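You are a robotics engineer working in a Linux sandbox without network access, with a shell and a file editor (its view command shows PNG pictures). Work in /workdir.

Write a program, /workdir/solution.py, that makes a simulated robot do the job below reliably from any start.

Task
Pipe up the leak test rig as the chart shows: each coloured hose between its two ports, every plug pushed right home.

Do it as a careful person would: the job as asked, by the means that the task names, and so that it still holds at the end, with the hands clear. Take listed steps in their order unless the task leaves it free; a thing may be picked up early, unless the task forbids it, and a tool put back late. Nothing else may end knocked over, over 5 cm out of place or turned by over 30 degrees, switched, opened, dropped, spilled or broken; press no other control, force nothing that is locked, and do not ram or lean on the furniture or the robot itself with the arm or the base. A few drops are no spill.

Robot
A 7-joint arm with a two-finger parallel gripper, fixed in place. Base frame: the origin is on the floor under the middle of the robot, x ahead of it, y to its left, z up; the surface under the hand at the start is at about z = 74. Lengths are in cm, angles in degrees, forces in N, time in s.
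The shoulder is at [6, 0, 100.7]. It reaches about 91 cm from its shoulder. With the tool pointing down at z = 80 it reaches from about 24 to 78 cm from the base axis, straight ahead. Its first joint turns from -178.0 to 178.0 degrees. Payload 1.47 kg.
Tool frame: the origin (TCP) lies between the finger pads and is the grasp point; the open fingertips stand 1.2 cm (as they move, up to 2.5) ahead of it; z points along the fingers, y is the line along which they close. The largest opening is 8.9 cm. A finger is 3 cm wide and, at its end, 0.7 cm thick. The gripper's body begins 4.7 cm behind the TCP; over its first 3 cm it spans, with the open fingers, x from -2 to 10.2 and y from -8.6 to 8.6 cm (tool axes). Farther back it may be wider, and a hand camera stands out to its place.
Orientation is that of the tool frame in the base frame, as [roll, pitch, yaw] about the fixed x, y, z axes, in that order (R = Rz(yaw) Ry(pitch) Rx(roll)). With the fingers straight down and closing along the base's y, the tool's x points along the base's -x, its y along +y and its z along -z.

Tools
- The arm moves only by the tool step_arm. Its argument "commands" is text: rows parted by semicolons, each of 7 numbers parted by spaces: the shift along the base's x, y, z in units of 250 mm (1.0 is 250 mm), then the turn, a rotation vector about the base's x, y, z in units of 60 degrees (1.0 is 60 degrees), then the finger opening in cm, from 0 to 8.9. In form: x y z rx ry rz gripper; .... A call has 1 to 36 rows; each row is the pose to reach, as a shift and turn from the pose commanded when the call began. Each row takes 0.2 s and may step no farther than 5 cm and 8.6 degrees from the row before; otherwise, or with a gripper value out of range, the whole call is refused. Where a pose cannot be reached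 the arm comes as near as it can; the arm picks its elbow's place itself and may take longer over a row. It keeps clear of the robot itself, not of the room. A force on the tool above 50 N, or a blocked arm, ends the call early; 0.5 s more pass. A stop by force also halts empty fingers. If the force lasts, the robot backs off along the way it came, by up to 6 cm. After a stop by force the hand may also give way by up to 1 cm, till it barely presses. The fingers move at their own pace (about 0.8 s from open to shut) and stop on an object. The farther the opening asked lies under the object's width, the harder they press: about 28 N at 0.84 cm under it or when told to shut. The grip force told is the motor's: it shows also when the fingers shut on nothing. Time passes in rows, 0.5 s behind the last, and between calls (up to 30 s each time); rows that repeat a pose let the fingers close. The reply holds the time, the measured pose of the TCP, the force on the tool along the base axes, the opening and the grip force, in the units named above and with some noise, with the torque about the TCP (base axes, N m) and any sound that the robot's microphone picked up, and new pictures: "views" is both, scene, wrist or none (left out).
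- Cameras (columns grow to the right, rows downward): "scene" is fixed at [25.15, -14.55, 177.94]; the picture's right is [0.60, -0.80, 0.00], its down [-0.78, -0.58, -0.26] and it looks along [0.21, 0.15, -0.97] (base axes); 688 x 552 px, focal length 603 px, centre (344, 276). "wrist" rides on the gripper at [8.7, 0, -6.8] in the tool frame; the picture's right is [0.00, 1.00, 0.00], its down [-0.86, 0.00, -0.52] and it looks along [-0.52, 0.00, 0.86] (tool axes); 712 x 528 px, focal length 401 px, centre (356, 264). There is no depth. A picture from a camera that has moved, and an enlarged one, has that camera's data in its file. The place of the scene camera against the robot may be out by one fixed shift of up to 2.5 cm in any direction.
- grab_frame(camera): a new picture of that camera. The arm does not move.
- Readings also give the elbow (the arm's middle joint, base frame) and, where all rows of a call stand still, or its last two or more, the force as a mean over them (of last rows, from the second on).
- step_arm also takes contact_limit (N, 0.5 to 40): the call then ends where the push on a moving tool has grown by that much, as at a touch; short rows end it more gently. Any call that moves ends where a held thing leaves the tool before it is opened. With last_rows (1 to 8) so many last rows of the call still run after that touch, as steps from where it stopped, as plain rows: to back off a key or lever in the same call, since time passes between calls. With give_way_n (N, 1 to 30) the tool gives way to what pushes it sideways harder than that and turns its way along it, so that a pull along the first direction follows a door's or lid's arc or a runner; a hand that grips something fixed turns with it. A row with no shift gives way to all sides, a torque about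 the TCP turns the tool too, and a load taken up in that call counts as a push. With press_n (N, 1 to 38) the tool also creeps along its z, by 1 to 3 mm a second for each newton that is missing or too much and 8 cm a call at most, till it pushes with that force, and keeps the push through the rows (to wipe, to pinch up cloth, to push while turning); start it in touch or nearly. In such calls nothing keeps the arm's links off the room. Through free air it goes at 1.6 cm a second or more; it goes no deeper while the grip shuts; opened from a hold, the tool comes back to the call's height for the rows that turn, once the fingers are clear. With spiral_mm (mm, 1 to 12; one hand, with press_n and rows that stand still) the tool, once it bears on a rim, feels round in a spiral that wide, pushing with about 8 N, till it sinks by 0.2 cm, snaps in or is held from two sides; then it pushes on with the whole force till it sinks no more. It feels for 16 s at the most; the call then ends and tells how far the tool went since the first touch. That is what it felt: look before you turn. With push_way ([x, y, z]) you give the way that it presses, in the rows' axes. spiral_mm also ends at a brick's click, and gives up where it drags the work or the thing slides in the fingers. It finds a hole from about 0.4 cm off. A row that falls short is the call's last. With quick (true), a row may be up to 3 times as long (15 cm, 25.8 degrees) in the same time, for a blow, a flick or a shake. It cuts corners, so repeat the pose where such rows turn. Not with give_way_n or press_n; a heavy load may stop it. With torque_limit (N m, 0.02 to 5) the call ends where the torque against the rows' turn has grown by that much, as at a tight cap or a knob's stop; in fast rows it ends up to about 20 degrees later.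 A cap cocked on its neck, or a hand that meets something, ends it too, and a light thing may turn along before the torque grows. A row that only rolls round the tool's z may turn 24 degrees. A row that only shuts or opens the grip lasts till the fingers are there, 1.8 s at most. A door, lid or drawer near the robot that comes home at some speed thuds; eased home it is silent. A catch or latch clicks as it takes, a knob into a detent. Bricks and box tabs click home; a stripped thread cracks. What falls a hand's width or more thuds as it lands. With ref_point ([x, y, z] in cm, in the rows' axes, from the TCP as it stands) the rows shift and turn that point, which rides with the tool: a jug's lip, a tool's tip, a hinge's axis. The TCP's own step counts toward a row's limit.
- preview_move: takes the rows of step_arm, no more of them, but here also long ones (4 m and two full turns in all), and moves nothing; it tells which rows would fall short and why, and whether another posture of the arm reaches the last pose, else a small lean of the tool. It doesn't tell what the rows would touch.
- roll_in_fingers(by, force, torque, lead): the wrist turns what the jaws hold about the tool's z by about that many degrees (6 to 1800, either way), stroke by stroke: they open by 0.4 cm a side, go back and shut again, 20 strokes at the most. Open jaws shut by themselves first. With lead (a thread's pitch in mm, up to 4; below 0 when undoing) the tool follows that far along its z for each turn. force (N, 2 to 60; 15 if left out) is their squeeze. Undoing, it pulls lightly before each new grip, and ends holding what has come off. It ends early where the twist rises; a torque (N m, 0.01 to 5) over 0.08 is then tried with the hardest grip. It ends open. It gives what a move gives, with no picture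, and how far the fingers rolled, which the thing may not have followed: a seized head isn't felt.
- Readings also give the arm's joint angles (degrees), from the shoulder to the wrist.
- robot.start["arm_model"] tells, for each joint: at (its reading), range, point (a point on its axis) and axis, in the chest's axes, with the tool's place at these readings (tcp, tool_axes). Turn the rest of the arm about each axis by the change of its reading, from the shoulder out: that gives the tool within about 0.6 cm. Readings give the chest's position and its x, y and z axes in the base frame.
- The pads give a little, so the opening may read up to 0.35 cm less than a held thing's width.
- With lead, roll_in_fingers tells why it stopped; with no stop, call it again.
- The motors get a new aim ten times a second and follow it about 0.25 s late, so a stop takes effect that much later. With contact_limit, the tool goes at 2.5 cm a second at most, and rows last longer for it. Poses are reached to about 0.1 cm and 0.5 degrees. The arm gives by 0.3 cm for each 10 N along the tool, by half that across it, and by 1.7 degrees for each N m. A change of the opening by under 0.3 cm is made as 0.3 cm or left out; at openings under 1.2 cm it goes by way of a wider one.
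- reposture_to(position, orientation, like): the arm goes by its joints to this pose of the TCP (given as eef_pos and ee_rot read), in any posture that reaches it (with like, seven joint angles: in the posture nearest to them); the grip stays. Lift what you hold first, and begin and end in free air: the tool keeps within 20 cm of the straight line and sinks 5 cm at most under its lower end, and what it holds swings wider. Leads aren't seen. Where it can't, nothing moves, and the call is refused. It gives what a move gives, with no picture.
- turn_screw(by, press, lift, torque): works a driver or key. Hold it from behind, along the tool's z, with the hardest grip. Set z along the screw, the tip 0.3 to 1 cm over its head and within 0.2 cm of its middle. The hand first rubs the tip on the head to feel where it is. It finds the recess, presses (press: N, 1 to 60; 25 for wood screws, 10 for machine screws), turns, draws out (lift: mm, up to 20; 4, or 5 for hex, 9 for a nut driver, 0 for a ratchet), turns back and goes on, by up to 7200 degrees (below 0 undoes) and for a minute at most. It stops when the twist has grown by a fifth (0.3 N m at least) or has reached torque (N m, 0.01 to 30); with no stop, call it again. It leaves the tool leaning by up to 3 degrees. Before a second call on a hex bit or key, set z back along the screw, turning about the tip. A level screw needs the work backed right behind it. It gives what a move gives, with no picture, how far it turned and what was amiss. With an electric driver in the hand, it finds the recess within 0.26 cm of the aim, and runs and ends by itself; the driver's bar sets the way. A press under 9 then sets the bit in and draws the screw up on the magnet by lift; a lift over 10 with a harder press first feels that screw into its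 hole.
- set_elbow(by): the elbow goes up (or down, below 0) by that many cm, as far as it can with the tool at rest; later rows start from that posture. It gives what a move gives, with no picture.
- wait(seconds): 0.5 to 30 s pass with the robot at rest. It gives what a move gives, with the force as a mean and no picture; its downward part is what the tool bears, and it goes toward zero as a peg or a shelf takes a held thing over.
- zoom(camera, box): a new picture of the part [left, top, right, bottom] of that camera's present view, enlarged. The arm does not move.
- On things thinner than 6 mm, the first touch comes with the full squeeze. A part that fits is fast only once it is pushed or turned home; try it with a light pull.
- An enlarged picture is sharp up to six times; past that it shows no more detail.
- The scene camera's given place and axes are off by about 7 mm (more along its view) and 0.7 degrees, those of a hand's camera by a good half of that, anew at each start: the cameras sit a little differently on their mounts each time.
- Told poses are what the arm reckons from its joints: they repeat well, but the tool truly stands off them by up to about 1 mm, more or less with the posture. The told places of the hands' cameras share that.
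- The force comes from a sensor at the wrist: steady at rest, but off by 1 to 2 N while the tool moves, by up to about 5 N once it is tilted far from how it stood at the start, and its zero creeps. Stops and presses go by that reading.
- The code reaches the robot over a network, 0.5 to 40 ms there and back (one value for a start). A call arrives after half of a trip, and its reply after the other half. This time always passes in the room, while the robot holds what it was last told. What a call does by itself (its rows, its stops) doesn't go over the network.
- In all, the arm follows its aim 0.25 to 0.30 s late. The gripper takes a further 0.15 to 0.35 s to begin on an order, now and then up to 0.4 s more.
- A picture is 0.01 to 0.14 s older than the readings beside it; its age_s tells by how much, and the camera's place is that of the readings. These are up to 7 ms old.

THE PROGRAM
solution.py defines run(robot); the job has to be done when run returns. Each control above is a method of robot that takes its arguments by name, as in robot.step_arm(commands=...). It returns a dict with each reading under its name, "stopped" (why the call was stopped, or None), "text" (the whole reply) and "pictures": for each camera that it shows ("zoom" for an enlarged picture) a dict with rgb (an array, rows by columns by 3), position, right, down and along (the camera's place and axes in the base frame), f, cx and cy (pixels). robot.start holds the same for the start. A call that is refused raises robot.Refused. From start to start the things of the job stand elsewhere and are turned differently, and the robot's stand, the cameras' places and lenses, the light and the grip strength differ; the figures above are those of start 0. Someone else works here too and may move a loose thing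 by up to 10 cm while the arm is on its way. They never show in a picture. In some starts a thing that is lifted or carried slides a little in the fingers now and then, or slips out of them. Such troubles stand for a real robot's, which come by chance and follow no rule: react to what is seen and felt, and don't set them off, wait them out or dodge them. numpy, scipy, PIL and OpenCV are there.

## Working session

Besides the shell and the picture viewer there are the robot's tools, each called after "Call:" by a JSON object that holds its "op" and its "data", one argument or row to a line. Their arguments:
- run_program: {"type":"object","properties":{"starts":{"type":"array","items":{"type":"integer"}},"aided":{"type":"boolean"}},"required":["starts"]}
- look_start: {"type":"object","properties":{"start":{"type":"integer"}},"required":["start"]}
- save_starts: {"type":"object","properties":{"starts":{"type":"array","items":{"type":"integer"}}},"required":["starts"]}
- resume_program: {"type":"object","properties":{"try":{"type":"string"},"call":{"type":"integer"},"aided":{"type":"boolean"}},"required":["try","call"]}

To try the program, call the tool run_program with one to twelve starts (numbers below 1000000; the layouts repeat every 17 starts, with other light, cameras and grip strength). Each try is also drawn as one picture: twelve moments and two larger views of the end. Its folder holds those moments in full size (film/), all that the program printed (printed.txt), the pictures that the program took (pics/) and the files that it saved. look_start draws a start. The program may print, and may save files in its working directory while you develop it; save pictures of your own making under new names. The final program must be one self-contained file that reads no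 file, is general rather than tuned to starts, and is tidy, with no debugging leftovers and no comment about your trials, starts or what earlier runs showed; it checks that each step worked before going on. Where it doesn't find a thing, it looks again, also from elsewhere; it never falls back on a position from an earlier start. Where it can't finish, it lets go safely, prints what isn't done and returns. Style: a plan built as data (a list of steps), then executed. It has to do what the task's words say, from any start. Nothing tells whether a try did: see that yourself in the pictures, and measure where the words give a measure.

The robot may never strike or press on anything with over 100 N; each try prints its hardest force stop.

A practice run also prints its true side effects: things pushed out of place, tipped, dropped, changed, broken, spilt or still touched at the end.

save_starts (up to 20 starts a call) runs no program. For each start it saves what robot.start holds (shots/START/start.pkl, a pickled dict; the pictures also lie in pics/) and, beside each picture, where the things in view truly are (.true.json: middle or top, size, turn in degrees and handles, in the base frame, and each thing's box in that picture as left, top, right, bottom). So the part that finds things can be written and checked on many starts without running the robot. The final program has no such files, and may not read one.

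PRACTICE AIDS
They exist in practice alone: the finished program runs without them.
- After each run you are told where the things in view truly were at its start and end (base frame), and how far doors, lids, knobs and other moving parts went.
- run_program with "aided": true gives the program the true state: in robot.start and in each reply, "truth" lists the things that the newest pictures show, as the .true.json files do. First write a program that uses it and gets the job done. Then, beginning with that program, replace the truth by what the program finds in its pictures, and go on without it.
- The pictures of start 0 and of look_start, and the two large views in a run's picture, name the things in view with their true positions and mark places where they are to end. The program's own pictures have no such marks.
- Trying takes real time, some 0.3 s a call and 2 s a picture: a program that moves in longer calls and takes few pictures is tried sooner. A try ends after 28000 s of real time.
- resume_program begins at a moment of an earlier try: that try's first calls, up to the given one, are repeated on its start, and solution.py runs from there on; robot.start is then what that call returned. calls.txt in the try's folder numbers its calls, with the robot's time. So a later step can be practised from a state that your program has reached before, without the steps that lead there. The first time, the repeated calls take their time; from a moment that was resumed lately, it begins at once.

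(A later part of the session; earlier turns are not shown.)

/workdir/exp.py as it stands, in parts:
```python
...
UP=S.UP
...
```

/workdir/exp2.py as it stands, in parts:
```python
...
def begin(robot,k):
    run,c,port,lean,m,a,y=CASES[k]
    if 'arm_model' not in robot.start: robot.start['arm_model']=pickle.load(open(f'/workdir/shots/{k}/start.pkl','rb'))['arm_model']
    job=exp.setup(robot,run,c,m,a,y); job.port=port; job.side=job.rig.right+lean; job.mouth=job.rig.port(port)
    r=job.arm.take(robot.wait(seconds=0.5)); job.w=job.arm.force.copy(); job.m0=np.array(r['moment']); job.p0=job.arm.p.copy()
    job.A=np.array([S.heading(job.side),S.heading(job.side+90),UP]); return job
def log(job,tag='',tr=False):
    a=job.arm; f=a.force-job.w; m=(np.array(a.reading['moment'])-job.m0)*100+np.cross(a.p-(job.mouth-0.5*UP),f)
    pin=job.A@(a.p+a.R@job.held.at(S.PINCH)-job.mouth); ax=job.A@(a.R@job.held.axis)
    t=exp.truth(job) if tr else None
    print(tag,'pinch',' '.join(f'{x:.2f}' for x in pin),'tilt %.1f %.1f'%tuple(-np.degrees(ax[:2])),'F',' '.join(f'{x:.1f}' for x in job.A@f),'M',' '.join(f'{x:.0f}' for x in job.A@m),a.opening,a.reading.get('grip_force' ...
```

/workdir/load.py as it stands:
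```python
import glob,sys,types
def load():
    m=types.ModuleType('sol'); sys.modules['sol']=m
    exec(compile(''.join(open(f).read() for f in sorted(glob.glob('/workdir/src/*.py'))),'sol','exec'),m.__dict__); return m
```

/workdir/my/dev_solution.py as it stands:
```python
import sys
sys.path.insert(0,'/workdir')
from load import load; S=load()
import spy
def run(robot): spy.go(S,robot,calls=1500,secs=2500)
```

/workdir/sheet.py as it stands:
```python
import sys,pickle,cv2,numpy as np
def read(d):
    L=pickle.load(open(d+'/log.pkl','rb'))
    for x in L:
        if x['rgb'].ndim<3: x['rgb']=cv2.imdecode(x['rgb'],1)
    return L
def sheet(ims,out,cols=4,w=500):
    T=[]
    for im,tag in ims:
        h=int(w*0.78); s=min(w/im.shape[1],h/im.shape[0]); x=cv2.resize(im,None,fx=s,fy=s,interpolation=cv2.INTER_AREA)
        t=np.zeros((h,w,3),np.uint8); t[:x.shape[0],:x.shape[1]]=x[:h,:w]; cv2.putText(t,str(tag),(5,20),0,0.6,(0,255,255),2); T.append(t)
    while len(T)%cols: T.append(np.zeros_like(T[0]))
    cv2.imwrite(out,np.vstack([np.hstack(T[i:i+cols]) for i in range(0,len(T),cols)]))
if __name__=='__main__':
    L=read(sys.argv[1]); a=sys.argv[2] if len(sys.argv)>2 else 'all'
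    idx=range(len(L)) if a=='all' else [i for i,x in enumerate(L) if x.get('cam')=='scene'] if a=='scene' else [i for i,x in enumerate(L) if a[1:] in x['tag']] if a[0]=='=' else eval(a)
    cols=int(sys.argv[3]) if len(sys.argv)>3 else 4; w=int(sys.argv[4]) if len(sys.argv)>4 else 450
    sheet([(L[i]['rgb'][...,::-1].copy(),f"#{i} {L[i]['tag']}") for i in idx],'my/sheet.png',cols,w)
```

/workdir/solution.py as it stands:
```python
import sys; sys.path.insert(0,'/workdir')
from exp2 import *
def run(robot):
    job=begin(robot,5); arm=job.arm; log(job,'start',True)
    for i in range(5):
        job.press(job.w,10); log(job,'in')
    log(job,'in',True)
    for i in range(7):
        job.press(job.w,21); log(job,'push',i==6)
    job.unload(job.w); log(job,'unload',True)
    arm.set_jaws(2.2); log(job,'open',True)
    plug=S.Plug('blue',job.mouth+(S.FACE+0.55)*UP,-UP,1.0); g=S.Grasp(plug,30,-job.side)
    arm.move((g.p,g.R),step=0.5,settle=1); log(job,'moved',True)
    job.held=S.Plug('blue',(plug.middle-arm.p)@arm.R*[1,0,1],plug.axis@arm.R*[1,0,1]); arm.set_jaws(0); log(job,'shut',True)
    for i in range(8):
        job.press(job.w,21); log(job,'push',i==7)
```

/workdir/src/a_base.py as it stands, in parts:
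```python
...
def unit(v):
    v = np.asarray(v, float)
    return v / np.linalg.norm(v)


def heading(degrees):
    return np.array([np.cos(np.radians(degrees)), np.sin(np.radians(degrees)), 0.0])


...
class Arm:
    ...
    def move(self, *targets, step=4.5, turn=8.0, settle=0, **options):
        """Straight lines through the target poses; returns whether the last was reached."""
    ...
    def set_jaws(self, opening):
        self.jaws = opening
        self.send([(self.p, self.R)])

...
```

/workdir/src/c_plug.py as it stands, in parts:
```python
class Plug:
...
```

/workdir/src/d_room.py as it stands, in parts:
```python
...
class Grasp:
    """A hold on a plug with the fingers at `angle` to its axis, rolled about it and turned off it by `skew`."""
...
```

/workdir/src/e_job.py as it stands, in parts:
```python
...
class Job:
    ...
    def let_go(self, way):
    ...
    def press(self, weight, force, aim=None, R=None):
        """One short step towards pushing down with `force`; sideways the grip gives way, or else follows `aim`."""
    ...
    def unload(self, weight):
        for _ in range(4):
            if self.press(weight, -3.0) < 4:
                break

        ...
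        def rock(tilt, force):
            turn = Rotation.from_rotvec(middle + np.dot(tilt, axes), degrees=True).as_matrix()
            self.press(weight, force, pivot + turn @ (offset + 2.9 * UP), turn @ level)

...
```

```bash
cd /workdir && ls runs/021_start5/pics | tail -4; grep -n '^> enter' -B1 runs/020_start14/trace.txt | sed -n 4,5p | cut -c1-120; grep -n '^> enter' -B1 runs/020_start1/trace.txt | grep -B1 'enter 110' | cut -c1-100; sed -n '80,86p' runs/020_start14/calls.txt; ls runs/021_start5/ runs/021_start5/film; sed -i 's/begin(robot,5)/begin(robot,14)/' solution.py
```

```text
203_zoom.json
203_zoom.png
212_zoom.json
212_zoom.png
126-   84 step_a 6  117.8 [52.82, 32.78, 83.4] [-180, 38, -44] F [-1.3, 0.6, 1.4] op 1.48 q [31, 40, -12, 86, 43, 78, 46
127:> enter -44.72107709677846 
177-   122 step_a 6  169.1 [44.88, -8.26, 82.89] [179, 38, 109] F [0.2, 0.0, -1.0] op 1.48 q [-68, -
178:> enter 110.1117564649631 
--
579-   410 step_a 6  542.8 [44.87, -20.74, 83.18] [180, 44, 110] F [-0.1, -0.5, -0.2] op 1.48 q [-11
580:> enter 110.1117564649631 
--
718-   527 step_a 6  656.7 [44.77, -20.69, 83.22] [176, 32, 108] F [0.5, -0.1, -0.1] op 1.48 q [-42,
719:> enter 110.1117564649631 
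80 110.3 s step_arm
81 115.9 s step_arm
82 115.9 s zoom
83 115.9 s zoom
84 117.8 s step_arm
85 118.5 s step_arm
86 119.2 s step_arm
runs/021_start5/:
calls.txt
film
film.png
pics
printed.txt
solution.py

runs/021_start5/film:
00_0s.png
01_16s.png
02_34s.png
03_52s.png
04_73s.png
05_94s.png
06_105s.png
07_124s.png
08_146s.png
09_173s.png
10_196s.png
11_228s.png
```

View /workdir/runs/021_start5/pics/212_zoom.png

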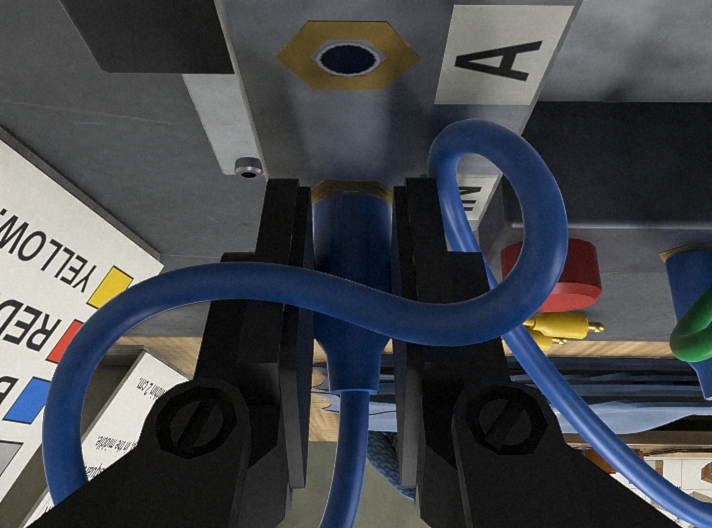

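Call:
{"op": "resume_program", "data": {
  "try": "020_start14",
  "call": 84,
  "aided": true
}}

```text
start 14: the program ran to its end; ended at 139 s after 36 calls; force stops 0; side effects: none; picture: runs/022_start14/film.png
truly, at the start (base frame, cm): blue air hose middle [24.3, 40.8, 74.3]; blue hose plug middle [14.7, 35.8, 74.7], turned -51.0 degrees; blue hose plug middle [17.4, 32.6, 74.7], turned -51.0 degrees; red air hose middle [57.1, 8.1, 74.5]; red hose plug middle [46.5, 7.1, 74.7], turned -75.0 degrees; red hose plug middle [47.5, 3.4, 74.7], turned -75.0 degrees; yellow air hose middle [16.8, 50.2, 74.3]; yellow hose plug middle [6.2, 48.5, 74.7], turned -70.0 degrees; yellow hose plug middle [7.4, 45.2, 74.7], turned -74.0 degrees; green air hose middle [26.9, 48.9, 74.6]; green hose plug middle [16.8, 45.7, 74.7], turned 103.0 degrees; green hose plug middle [18.5, 43.6, 74.9], turned 133.0 degrees; white air hose middle [64.0, 10.2, 74.4]; white hose plug middle [57.1, 2.3, 74.8], turned -29.0 degrees; white hose plug middle [58.9, 0.9, 74.7], turned -41.0 degrees
truly, at the end (base frame, cm): blue air hose middle [24.3, 40.8, 74.3]; blue hose plug middle [14.7, 35.8, 74.7], turned -51.0 degrees; blue hose plug middle [17.4, 32.6, 74.7], turned -51.0 degrees; red air hose middle [57.1, 8.1, 74.5]; red hose plug middle [46.5, 7.1, 74.7], turned -75.0 degrees; red hose plug middle [47.5, 3.4, 74.7], turned -75.0 degrees; yellow air hose middle [33.5, 32.4, 83.9]; yellow hose plug middle [41.3, 35.6, 76.6], turned 28.0 degrees; yellow hose plug middle [38.3, 33.5, 79.2], turned 37.0 degrees; green air hose middle [26.9, 48.8, 74.5]; green hose plug middle [16.9, 45.4, 74.8], turned 103.0 degrees; green hose plug middle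 [18.5, 43.3, 74.9], turned 132.0 degrees; white air hose middle [64.0, 10.2, 74.4]; white hose plug middle [57.1, 2.3, 74.8], turned -29.0 degrees; white hose plug middle [58.9, 0.9, 74.7], turned -41.0 degrees; hose chart middle [63.7, 48.6, 87.3], turned -47.0 degrees
start pinch -0.07 -0.05 3.74 tilt 0.1 0.0 F 0.0 0.0 0.0 M 0 0 0 1.48 28.5  ([-0.18, 0.05, 3.08], 9)
in pinch -0.06 -0.03 3.43 tilt 0.1 0.0 F -0.0 -0.3 0.1 M 4 0 -3 1.48 27.7  
in pinch -0.08 -0.01 3.12 tilt 0.1 0.0 F 0.1 -0.1 0.3 M 1 -4 1 1.48 28.2  
in pinch -0.10 -0.01 3.09 tilt 0.3 0.0 F -0.5 -1.9 5.2 M 3 -4 -1 1.48 27.8  
in pinch -0.19 -0.11 2.85 tilt 0.4 0.0 F -0.6 -1.8 5.7 M 2 -4 -0 1.48 27.8  
in pinch -0.20 -0.13 2.85 tilt 0.3 -0.4 F 0.1 1.2 6.1 M 0 1 -1 1.48 28.7  
in pinch -0.20 -0.13 2.85 tilt 0.3 -0.4 F 0.1 1.2 6.1 M 0 1 -1 1.48 28.7  ([-0.32, -0.09, 2.18], 9)
push pinch -0.17 -0.14 2.77 tilt 0.5 -0.5 F -0.6 -0.4 10.8 M 1 -2 -2 1.48 27.8  
push pinch -0.16 -0.14 2.69 tilt 0.6 -0.7 F -0.3 -0.4 14.9 M -1 0 -1 1.48 28.1  
push pinch -0.22 -0.14 2.65 tilt 0.8 -0.9 F -0.6 0.0 17.9 M -0 2 -1 1.48 27.7  
push pinch -0.29 -0.14 2.63 tilt 0.9 -0.9 F -0.7 -0.7 20.0 M -2 2 1 1.48 27.9  
push pinch -0.31 -0.14 2.62 tilt 0.9 -0.9 F -1.1 -0.3 20.2 M 0 4 0 1.48 27.7  
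push pinch -0.33 -0.15 2.62 tilt 1.0 -1.0 F -1.2 -1.1 22.0 M -1 3 1 1.48 27.9  
push pinch -0.34 -0.15 2.61 tilt 0.8 -1.1 F 0.5 0.8 19.7 M -1 8 2 1.48 28.0  ([-0.39, -0.02, 1.98], 12)
unload pinch -0.34 -0.10 2.63 tilt 0.3 0.0 F -0.0 -0.1 1.6 M 3 3 -0 1.48 28.1  ([-0.39, -0.02, 1.98], 13)
open pinch -0.33 -0.09 2.64 tilt 0.2 0.0 F 0.1 -0.0 0.2 M 1 0 -2 2.15 0.1  ([-1.1, -0.58, 2.08], 30)
moved pinch -0.05 0.05 2.18 tilt -8.3 0.1 F 0.4 0.1 0.0 M 1 7 0 2.15 0.0  ([-8.13, -6.14, -1.92], 47)
shut pinch 0.00 0.04 2.35 tilt 0.0 0.0 F 0.2 0.1 0.0 M 1 4 0 0.0 22.7  ([-23.0, -25.09, -3.82], 90)
push pinch -0.02 0.03 2.03 tilt 0.1 -0.0 F 0.1 0.1 0.0 M -1 3 0 0.0 22.5  
push pinch 0.01 0.04 1.82 tilt 0.1 -0.0 F 0.4 0.1 0.1 M 0 6 -1 0.0 22.3  
push pinch -0.00 0.06 1.52 tilt 0.1 -0.0 F 0.1 0.1 0.3 M 0 -1 0 0.0 22.7  
push pinch 0.01 0.06 1.42 tilt 0.1 -0.1 F -0.1 -1.8 4.2 M 4 -5 -5 0.0 22.5  
push pinch 0.01 0.05 1.42 tilt -0.0 -0.3 F 0.3 -0.7 7.9 M -2 -11 -1 0.0 23.0  
push pinch 0.01 0.05 1.42 tilt -0.0 -0.4 F -1.2 -2.2 12.7 M -0 -23 -6 0.0 22.5  
push pinch 0.02 0.04 1.42 tilt -0.1 -0.7 F -0.9 -1.4 16.7 M -1 -33 -3 0.0 22.4  
push pinch 0.01 0.04 1.42 tilt -0.1 -0.9 F -0.5 -1.1 19.4 M -2 -34 0 0.0 22.7  ([-23.0, -25.09, -3.82], 90)
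```

```bash
cd /workdir && cp my/dev_solution.py solution.py && python - <<'E'
import sheet
L=sheet.read('runs/020_start5')
print([(i,x['tag']) for i,x in enumerate(L) if 84<i<106])
E
python sheet.py runs/020_start5 "list(range(85,101))" 4 450
```

```text
[(85, '780 locate'), (86, '783 locate'), (87, '788 pick'), (88, '789 FAIL pick'), (89, '795 locate'), (90, '798 locate'), (91, '803 pick'), (92, '806 FAIL pick'), (93, '812 locate'), (94, '815 locate'), (95, '820 pick'), (96, '821 FAIL pick'), (97, '837 /lay_free_end'), (98, '839 /bring'), (99, '840 measure_hold'), (100, '865 check_ports'), (101, '867 check_ports'), (102, '868 /connect'), (103, '870 locate'), (104, '873 locate'), (105, '876 locate')]
```

View /workdir/my/sheet.png

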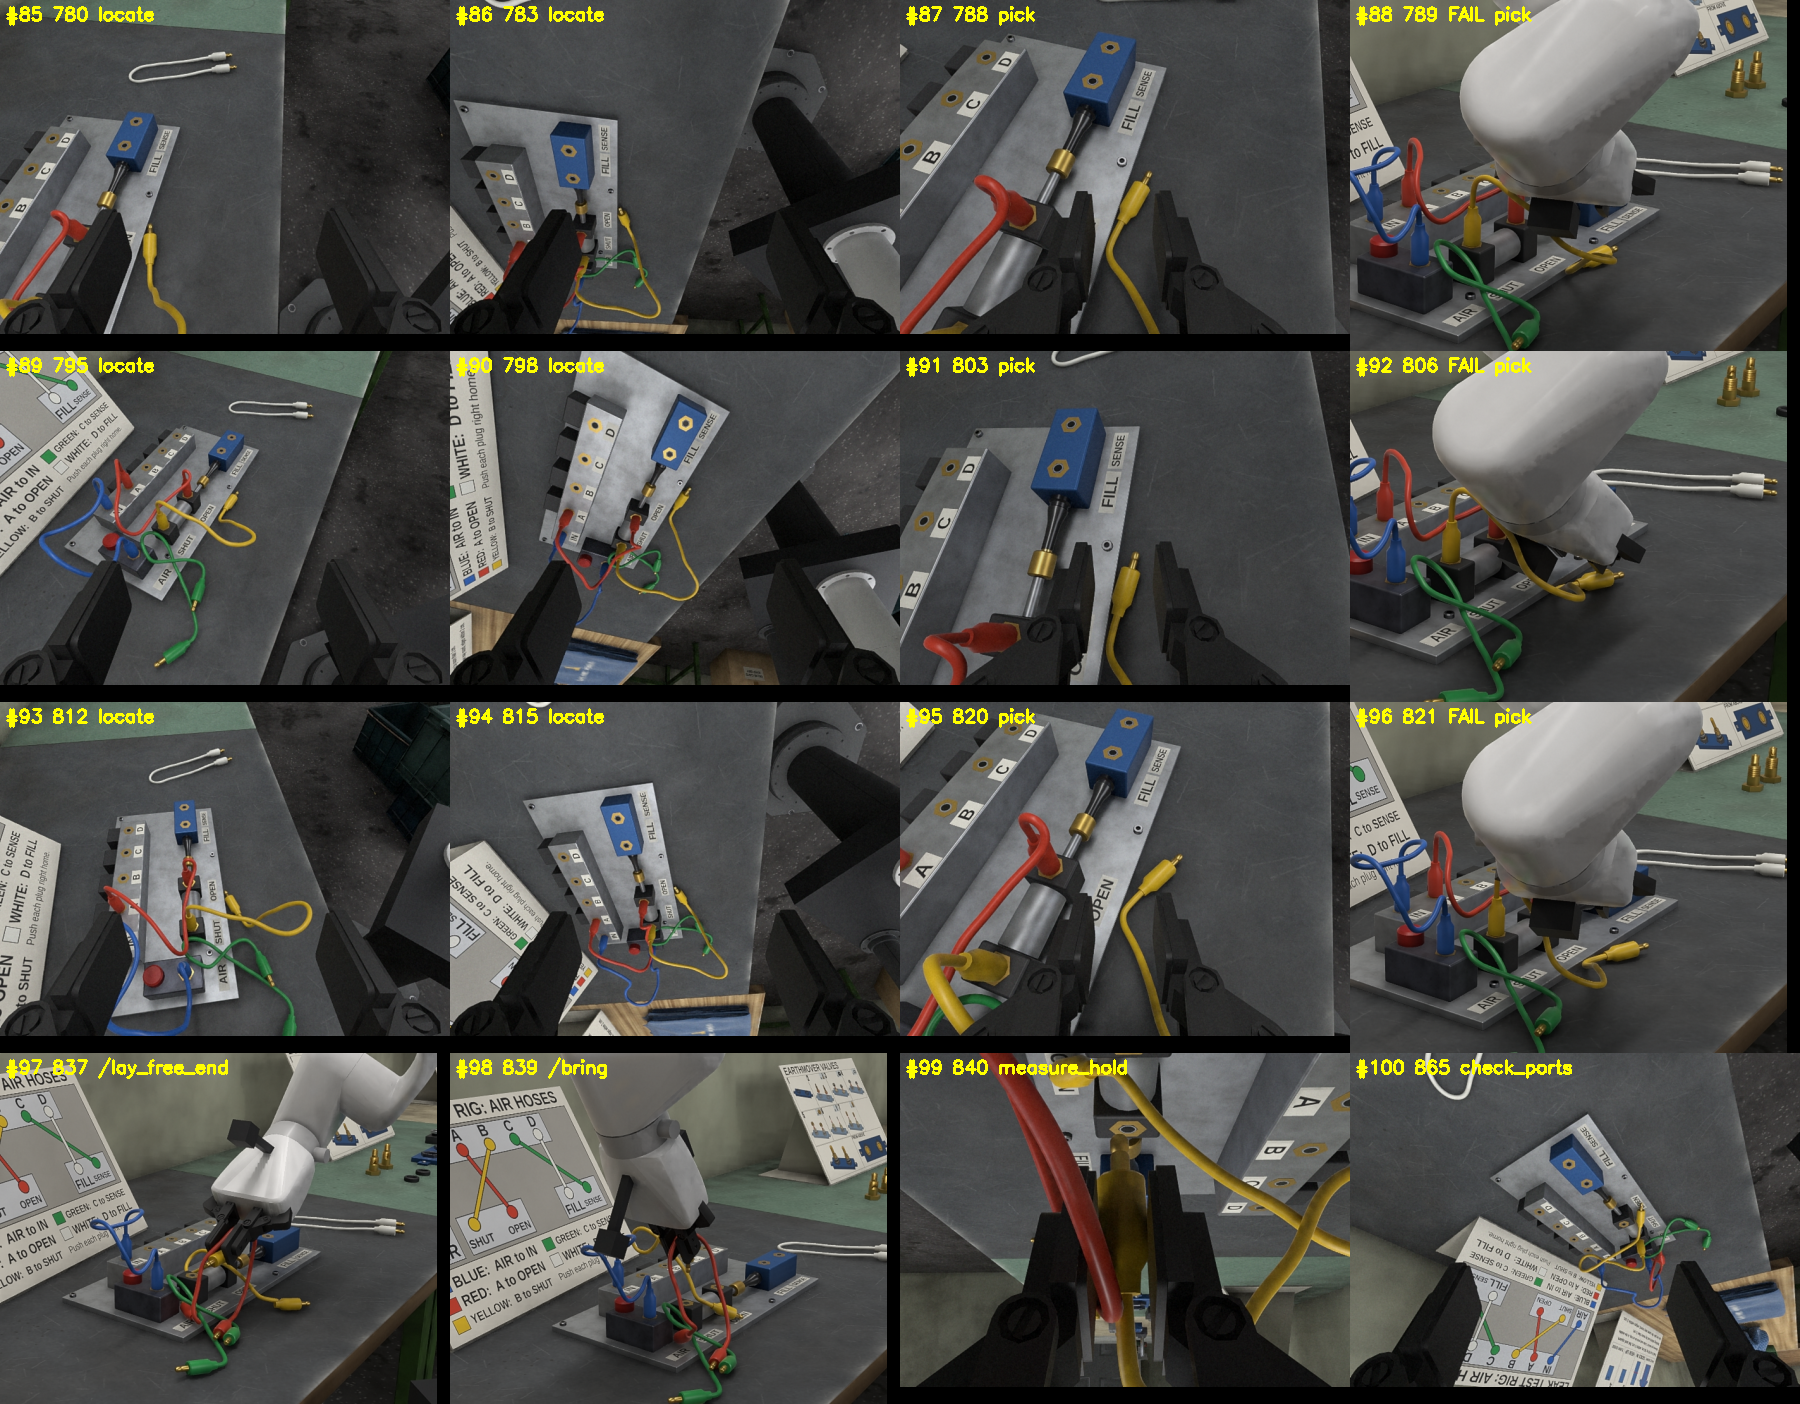

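```bash
cd /workdir && cat > solution.py <<'E'
import sys; sys.path.insert(0,'/workdir')
from exp2 import *
def run(robot):
    job=begin(robot,5); arm=job.arm
    for i in range(5): job.press(job.w,10)
    for i in range(4): job.press(job.w,16)
    log(job,'push',True)
    job.unload(job.w)
    arm.set_jaws(2.2); log(job,'open',True)
    plug=S.Plug('blue',job.mouth+(S.FACE+0.55)*UP,-UP,1.0); g=S.Grasp(plug,30,-job.side,shift=-1.7)
    arm.move((g.p,g.R),step=0.5,settle=1); log(job,'moved',True)
    job.held=S.Plug('blue',(plug.middle-arm.p)@arm.R*[1,0,1],plug.axis@arm.R*[1,0,1]); arm.set_jaws(0); log(job,'shut',True)
    for i in range(14):
        job.press(job.w,min(21+i*2,34)); log(job,'push',i in(6,9,13))
    job.unload(job.w); job.room.filled.add('IN'); job.let_go(S.unit(S.heading(job.side)+0.8*UP)); log2=robot.grab_frame(camera='scene')
E
```

```text
(no output)
```

Call:
{"op": "resume_program", "data": {
  "try": "020_start5",
  "call": 146,
  "aided": true
}}

```text
start 5: the program ran to its end; ended at 241 s after 47 calls; force stops 0; side effects: none; picture: runs/023_start5/film.png
truly, at the start (base frame, cm): blue air hose middle [34.8, 61.0, 74.3]; blue hose plug middle [26.7, 53.9, 74.8], turned -32.0 degrees; blue hose plug middle [30.3, 51.7, 74.7], turned -32.0 degrees; red air hose middle [65.0, 24.6, 74.3]; red hose plug middle [57.6, 16.5, 74.7], turned -24.0 degrees; red hose plug middle [61.4, 14.8, 74.7], turned -25.0 degrees; yellow air hose middle [22.0, 67.6, 74.3]; yellow hose plug middle [11.7, 64.6, 74.7], turned -63.0 degrees; yellow hose plug middle [13.6, 60.9, 74.7], turned -63.0 degrees; green air hose middle [25.0, 49.0, 74.4]; green hose plug middle [22.2, 43.8, 74.7], turned -77.0 degrees; green hose plug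 middle [23.2, 39.7, 74.7], turned -77.0 degrees; white air hose middle [68.3, 11.6, 74.3]; white hose plug middle [61.8, 3.1, 74.7], turned -26.0 degrees; white hose plug middle [65.6, 1.2, 74.7], turned -26.0 degrees; hose chart middle [59.4, 63.0, 87.3], turned -38.0 degrees
truly, at the end (base frame, cm): blue air hose middle [44.0, 45.8, 82.8]; blue hose plug middle [34.8, 45.5, 79.3], turned -137.0 degrees; blue hose plug middle [44.3, 48.3, 79.6], turned 48.0 degrees; red air hose middle [65.0, 24.6, 74.3]; red hose plug middle [57.6, 16.5, 74.7], turned -24.0 degrees; red hose plug middle [61.4, 14.8, 74.7], turned -25.0 degrees; yellow air hose middle [21.9, 67.6, 74.4]; yellow hose plug middle [11.5, 64.6, 74.8], turned -63.0 degrees; yellow hose plug middle [13.6, 60.9, 74.8], turned -63.0 degrees; green air hose middle [33.5, 41.1, 77.4]; green hose plug middle [29.0, 40.6, 75.1], turned -131.0 degrees; green hose plug middle [24.7, 43.3, 75.0], turned -168.0 degrees; white air hose middle [68.3, 11.6, 74.3]; white hose plug middle [61.8, 3.1, 74.7], turned -26.0 degrees; white hose plug middle [65.6, 1.2, 74.7], turned -26.0 degrees; hose chart middle [59.4, 63.0, 87.3], turned -38.0 degrees
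push pinch 0.10 0.17 2.18 tilt 0.4 -0.2 F 1.1 -2.0 15.6 M 3 -4 -3 1.48 28.0  ([0.07, 0.15, 1.5], 1)
open pinch 0.20 0.16 2.15 tilt -0.0 0.2 F 0.1 0.6 1.4 M -5 -11 4 2.16 0.0  ([0.15, 0.22, 1.5], 2)
moved pinch -0.43 -0.03 3.93 tilt -2.6 0.3 F 0.1 -0.4 -0.1 M 7 -0 -6 2.21 0.0  ([0.07, 0.15, 1.5], 1)
shut pinch 0.00 -0.02 2.40 tilt -0.0 0.3 F -0.0 -0.3 0.1 M 1 -1 -4 0.87 27.9  ([0.14, 0.08, 1.6], 3)
push pinch 0.01 0.01 2.40 tilt 0.1 0.2 F 0.6 -2.1 4.8 M 5 2 -4 0.87 27.7  
push pinch -0.00 0.01 2.40 tilt 0.3 -0.2 F 0.4 0.1 7.4 M -0 9 -1 0.87 27.6  
push pinch 0.01 0.02 2.37 tilt 0.3 -0.3 F 0.1 -1.5 11.7 M 2 -3 -2 0.87 28.0  
push pinch 0.02 0.01 2.31 tilt 0.4 -0.5 F 0.4 -1.0 14.8 M 3 -1 -3 0.87 27.7  
push pinch 0.02 -0.00 2.28 tilt 0.5 -0.8 F 0.6 -0.4 17.5 M -1 -1 -2 0.87 28.0  
push pinch 0.03 0.02 2.22 tilt 0.7 -1.0 F 0.5 -0.8 21.2 M 4 3 -3 0.87 27.5  
push pinch 0.05 0.01 1.83 tilt 0.6 -1.1 F -0.7 1.7 20.0 M -6 -8 -3 0.87 28.1 snap ([0.14, 0.08, 1.0], 2)
push pinch 0.05 0.04 1.82 tilt 0.7 -1.3 F -0.1 1.3 24.1 M -5 -9 -0 0.87 28.1  
push pinch 0.06 0.11 1.81 tilt 0.8 -1.4 F -0.4 0.6 26.5 M 3 -11 -4 0.87 27.8  
push pinch 0.06 0.16 1.76 tilt 0.9 -1.5 F 0.0 0.3 30.3 M 2 -9 -1 0.87 28.5  ([0.07, 0.15, 1.0], 0)
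push pinch 0.05 0.17 1.71 tilt 1.0 -1.6 F -0.6 0.1 32.6 M 4 -12 -2 0.92 28.1  
push pinch 0.05 0.17 1.70 tilt 1.0 -1.6 F -0.5 0.1 32.9 M 6 -12 -4 0.92 27.8  
push pinch 0.06 0.17 1.69 tilt 1.0 -1.7 F -0.1 0.6 33.5 M 1 -12 -3 0.92 27.9  
push pinch 0.06 0.18 1.68 tilt 1.0 -1.7 F 1.0 -2.1 35.7 M 12 -10 -4 0.92 28.2  ([0.07, 0.15, 1.0], 0)
```

```bash
cd /workdir && cp my/dev_solution.py solution.py && cat > t16.py <<'E'
import sys,re,pickle,numpy as np,glob
from load import load; S=load()
from scipy.spatial.transform import Rotation as Ro
out=[]
for run in sys.argv[1:]:
    o,r,m=pickle.load(open(run+'/rig.pkl','rb')); rig=S.Rig(o,r); mode=None
    for l in open(run+'/trace.txt'):
        if l.startswith('> push_home'): port=l.split()[2]
        if l.startswith('< measure_hold'):
            g=re.search(r'held \[(.*?)\] ang(\S+) y(\S+) s(\S+) err\[(.*?)\] yaw\S+ tilt\d+/(\d+)',l); 
            a=np.radians(float(g[2])); pin=np.array(g[1].split(),float)-0.9*np.array([np.sin(a),0,np.cos(a)]); ez=float(g[5].split()[2]); T=g[6]
        if l.startswith('> enter'): z0=z
        if l.startswith('< enter'): mode='rock'; d0=z0-z; rock=[]
        mm=re.match(r'   (\d+) step_a (\d+) (\{.*?\})? ?([\d.]+) (\[.*?\]) (\[.*?\]) F (\[.*?\]) op',l)
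        if mm and 'pin' in dir():
            p=np.array(eval(mm[5])); R=Ro.from_euler('xyz',eval(mm[6]),degrees=True).as_matrix(); F=np.array(eval(mm[7])); z=(p+R@pin)[2]
            if mode=='rock': rock.append((z0-z,F[2],'snap' in l))
        if mode=='rock' and (l.startswith('< rock_home') or l.startswith('! rock')):
            k=next((i for i,x in enumerate(rock) if x[2]),None); pre=rock[:min(k or 99,7)][-1]
            out.append((pre[0],d0,f"{run[5:]:12}{port:6} ez{ez:5.2f} T{T} d0 {d0:.2f} pre {pre[0]:.2f} F{pre[1]:.0f} gain {pre[0]-d0:.2f} snap@{k} end {rock[-1][0]:.2f}")); mode=None
A=np.array([o[:2] for o in out]); print(len(A),np.percentile(A[:,0],[0,5,10,25,50,75,95]).round(2),np.percentile(A[:,0]-A[:,1],[0,5,10,25,50,75,95]).round(2))
for o in sorted(out):
    k=o[2].split('snap@')[1].split()[0]
    if o[0]<1.25 or o[0]-o[1]<0.36 or k=='None' or int(k)>11: print(o[2])
E
python t16.py runs/020_start* runs/019_start*
```

```text
95 [0.65 1.18 1.24 1.39 1.47 1.51 1.63] [0.04 0.37 0.44 0.51 0.57 0.6  0.64]
019_start13 C      ez 0.01 T2 d0 0.61 pre 0.65 F19 gain 0.04 snap@None end 0.90
020_start1  FILL   ez-0.16 T1 d0 0.76 pre 0.81 F20 gain 0.05 snap@None end 2.00
020_start14 C      ez-0.04 T6 d0 0.71 pre 1.07 F23 gain 0.36 snap@10 end 1.84
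020_start14 OPEN   ez 0.07 T1 d0 0.67 pre 1.17 F14 gain 0.50 snap@3 end 1.75
020_start5  A      ez 0.00 T3 d0 0.76 pre 1.17 F20 gain 0.41 snap@9 end 1.82
020_start14 SENSE  ez 0.08 T6 d0 0.73 pre 1.19 F18 gain 0.46 snap@9 end 1.66
019_start11 B      ez-0.07 T4 d0 0.79 pre 1.20 F19 gain 0.41 snap@9 end 1.84
020_start14 FILL   ez 0.02 T2 d0 0.76 pre 1.21 F20 gain 0.45 snap@10 end 1.93
020_start14 B      ez-0.18 T7 d0 0.95 pre 1.22 F20 gain 0.27 snap@None end 2.01
019_start11 OPEN   ez-0.05 T1 d0 1.10 pre 1.23 F13 gain 0.13 snap@2 end 1.76
019_start11 D      ez-0.06 T0 d0 0.82 pre 1.40 F19 gain 0.58 snap@None end 1.28
020_start5  AIR    ez-0.13 T1 d0 0.98 pre 1.41 F20 gain 0.43 snap@54 end 2.03
019_start13 SHUT   ez-0.06 T4 d0 0.94 pre 1.44 F20 gain 0.50 snap@13 end 1.82
020_start5  IN     ez-0.15 T1 d0 1.08 pre 1.50 F19 gain 0.42 snap@None end 1.57
020_start5  A      ez-0.32 T0 d0 1.13 pre 1.67 F21 gain 0.54 snap@None end 2.24
```

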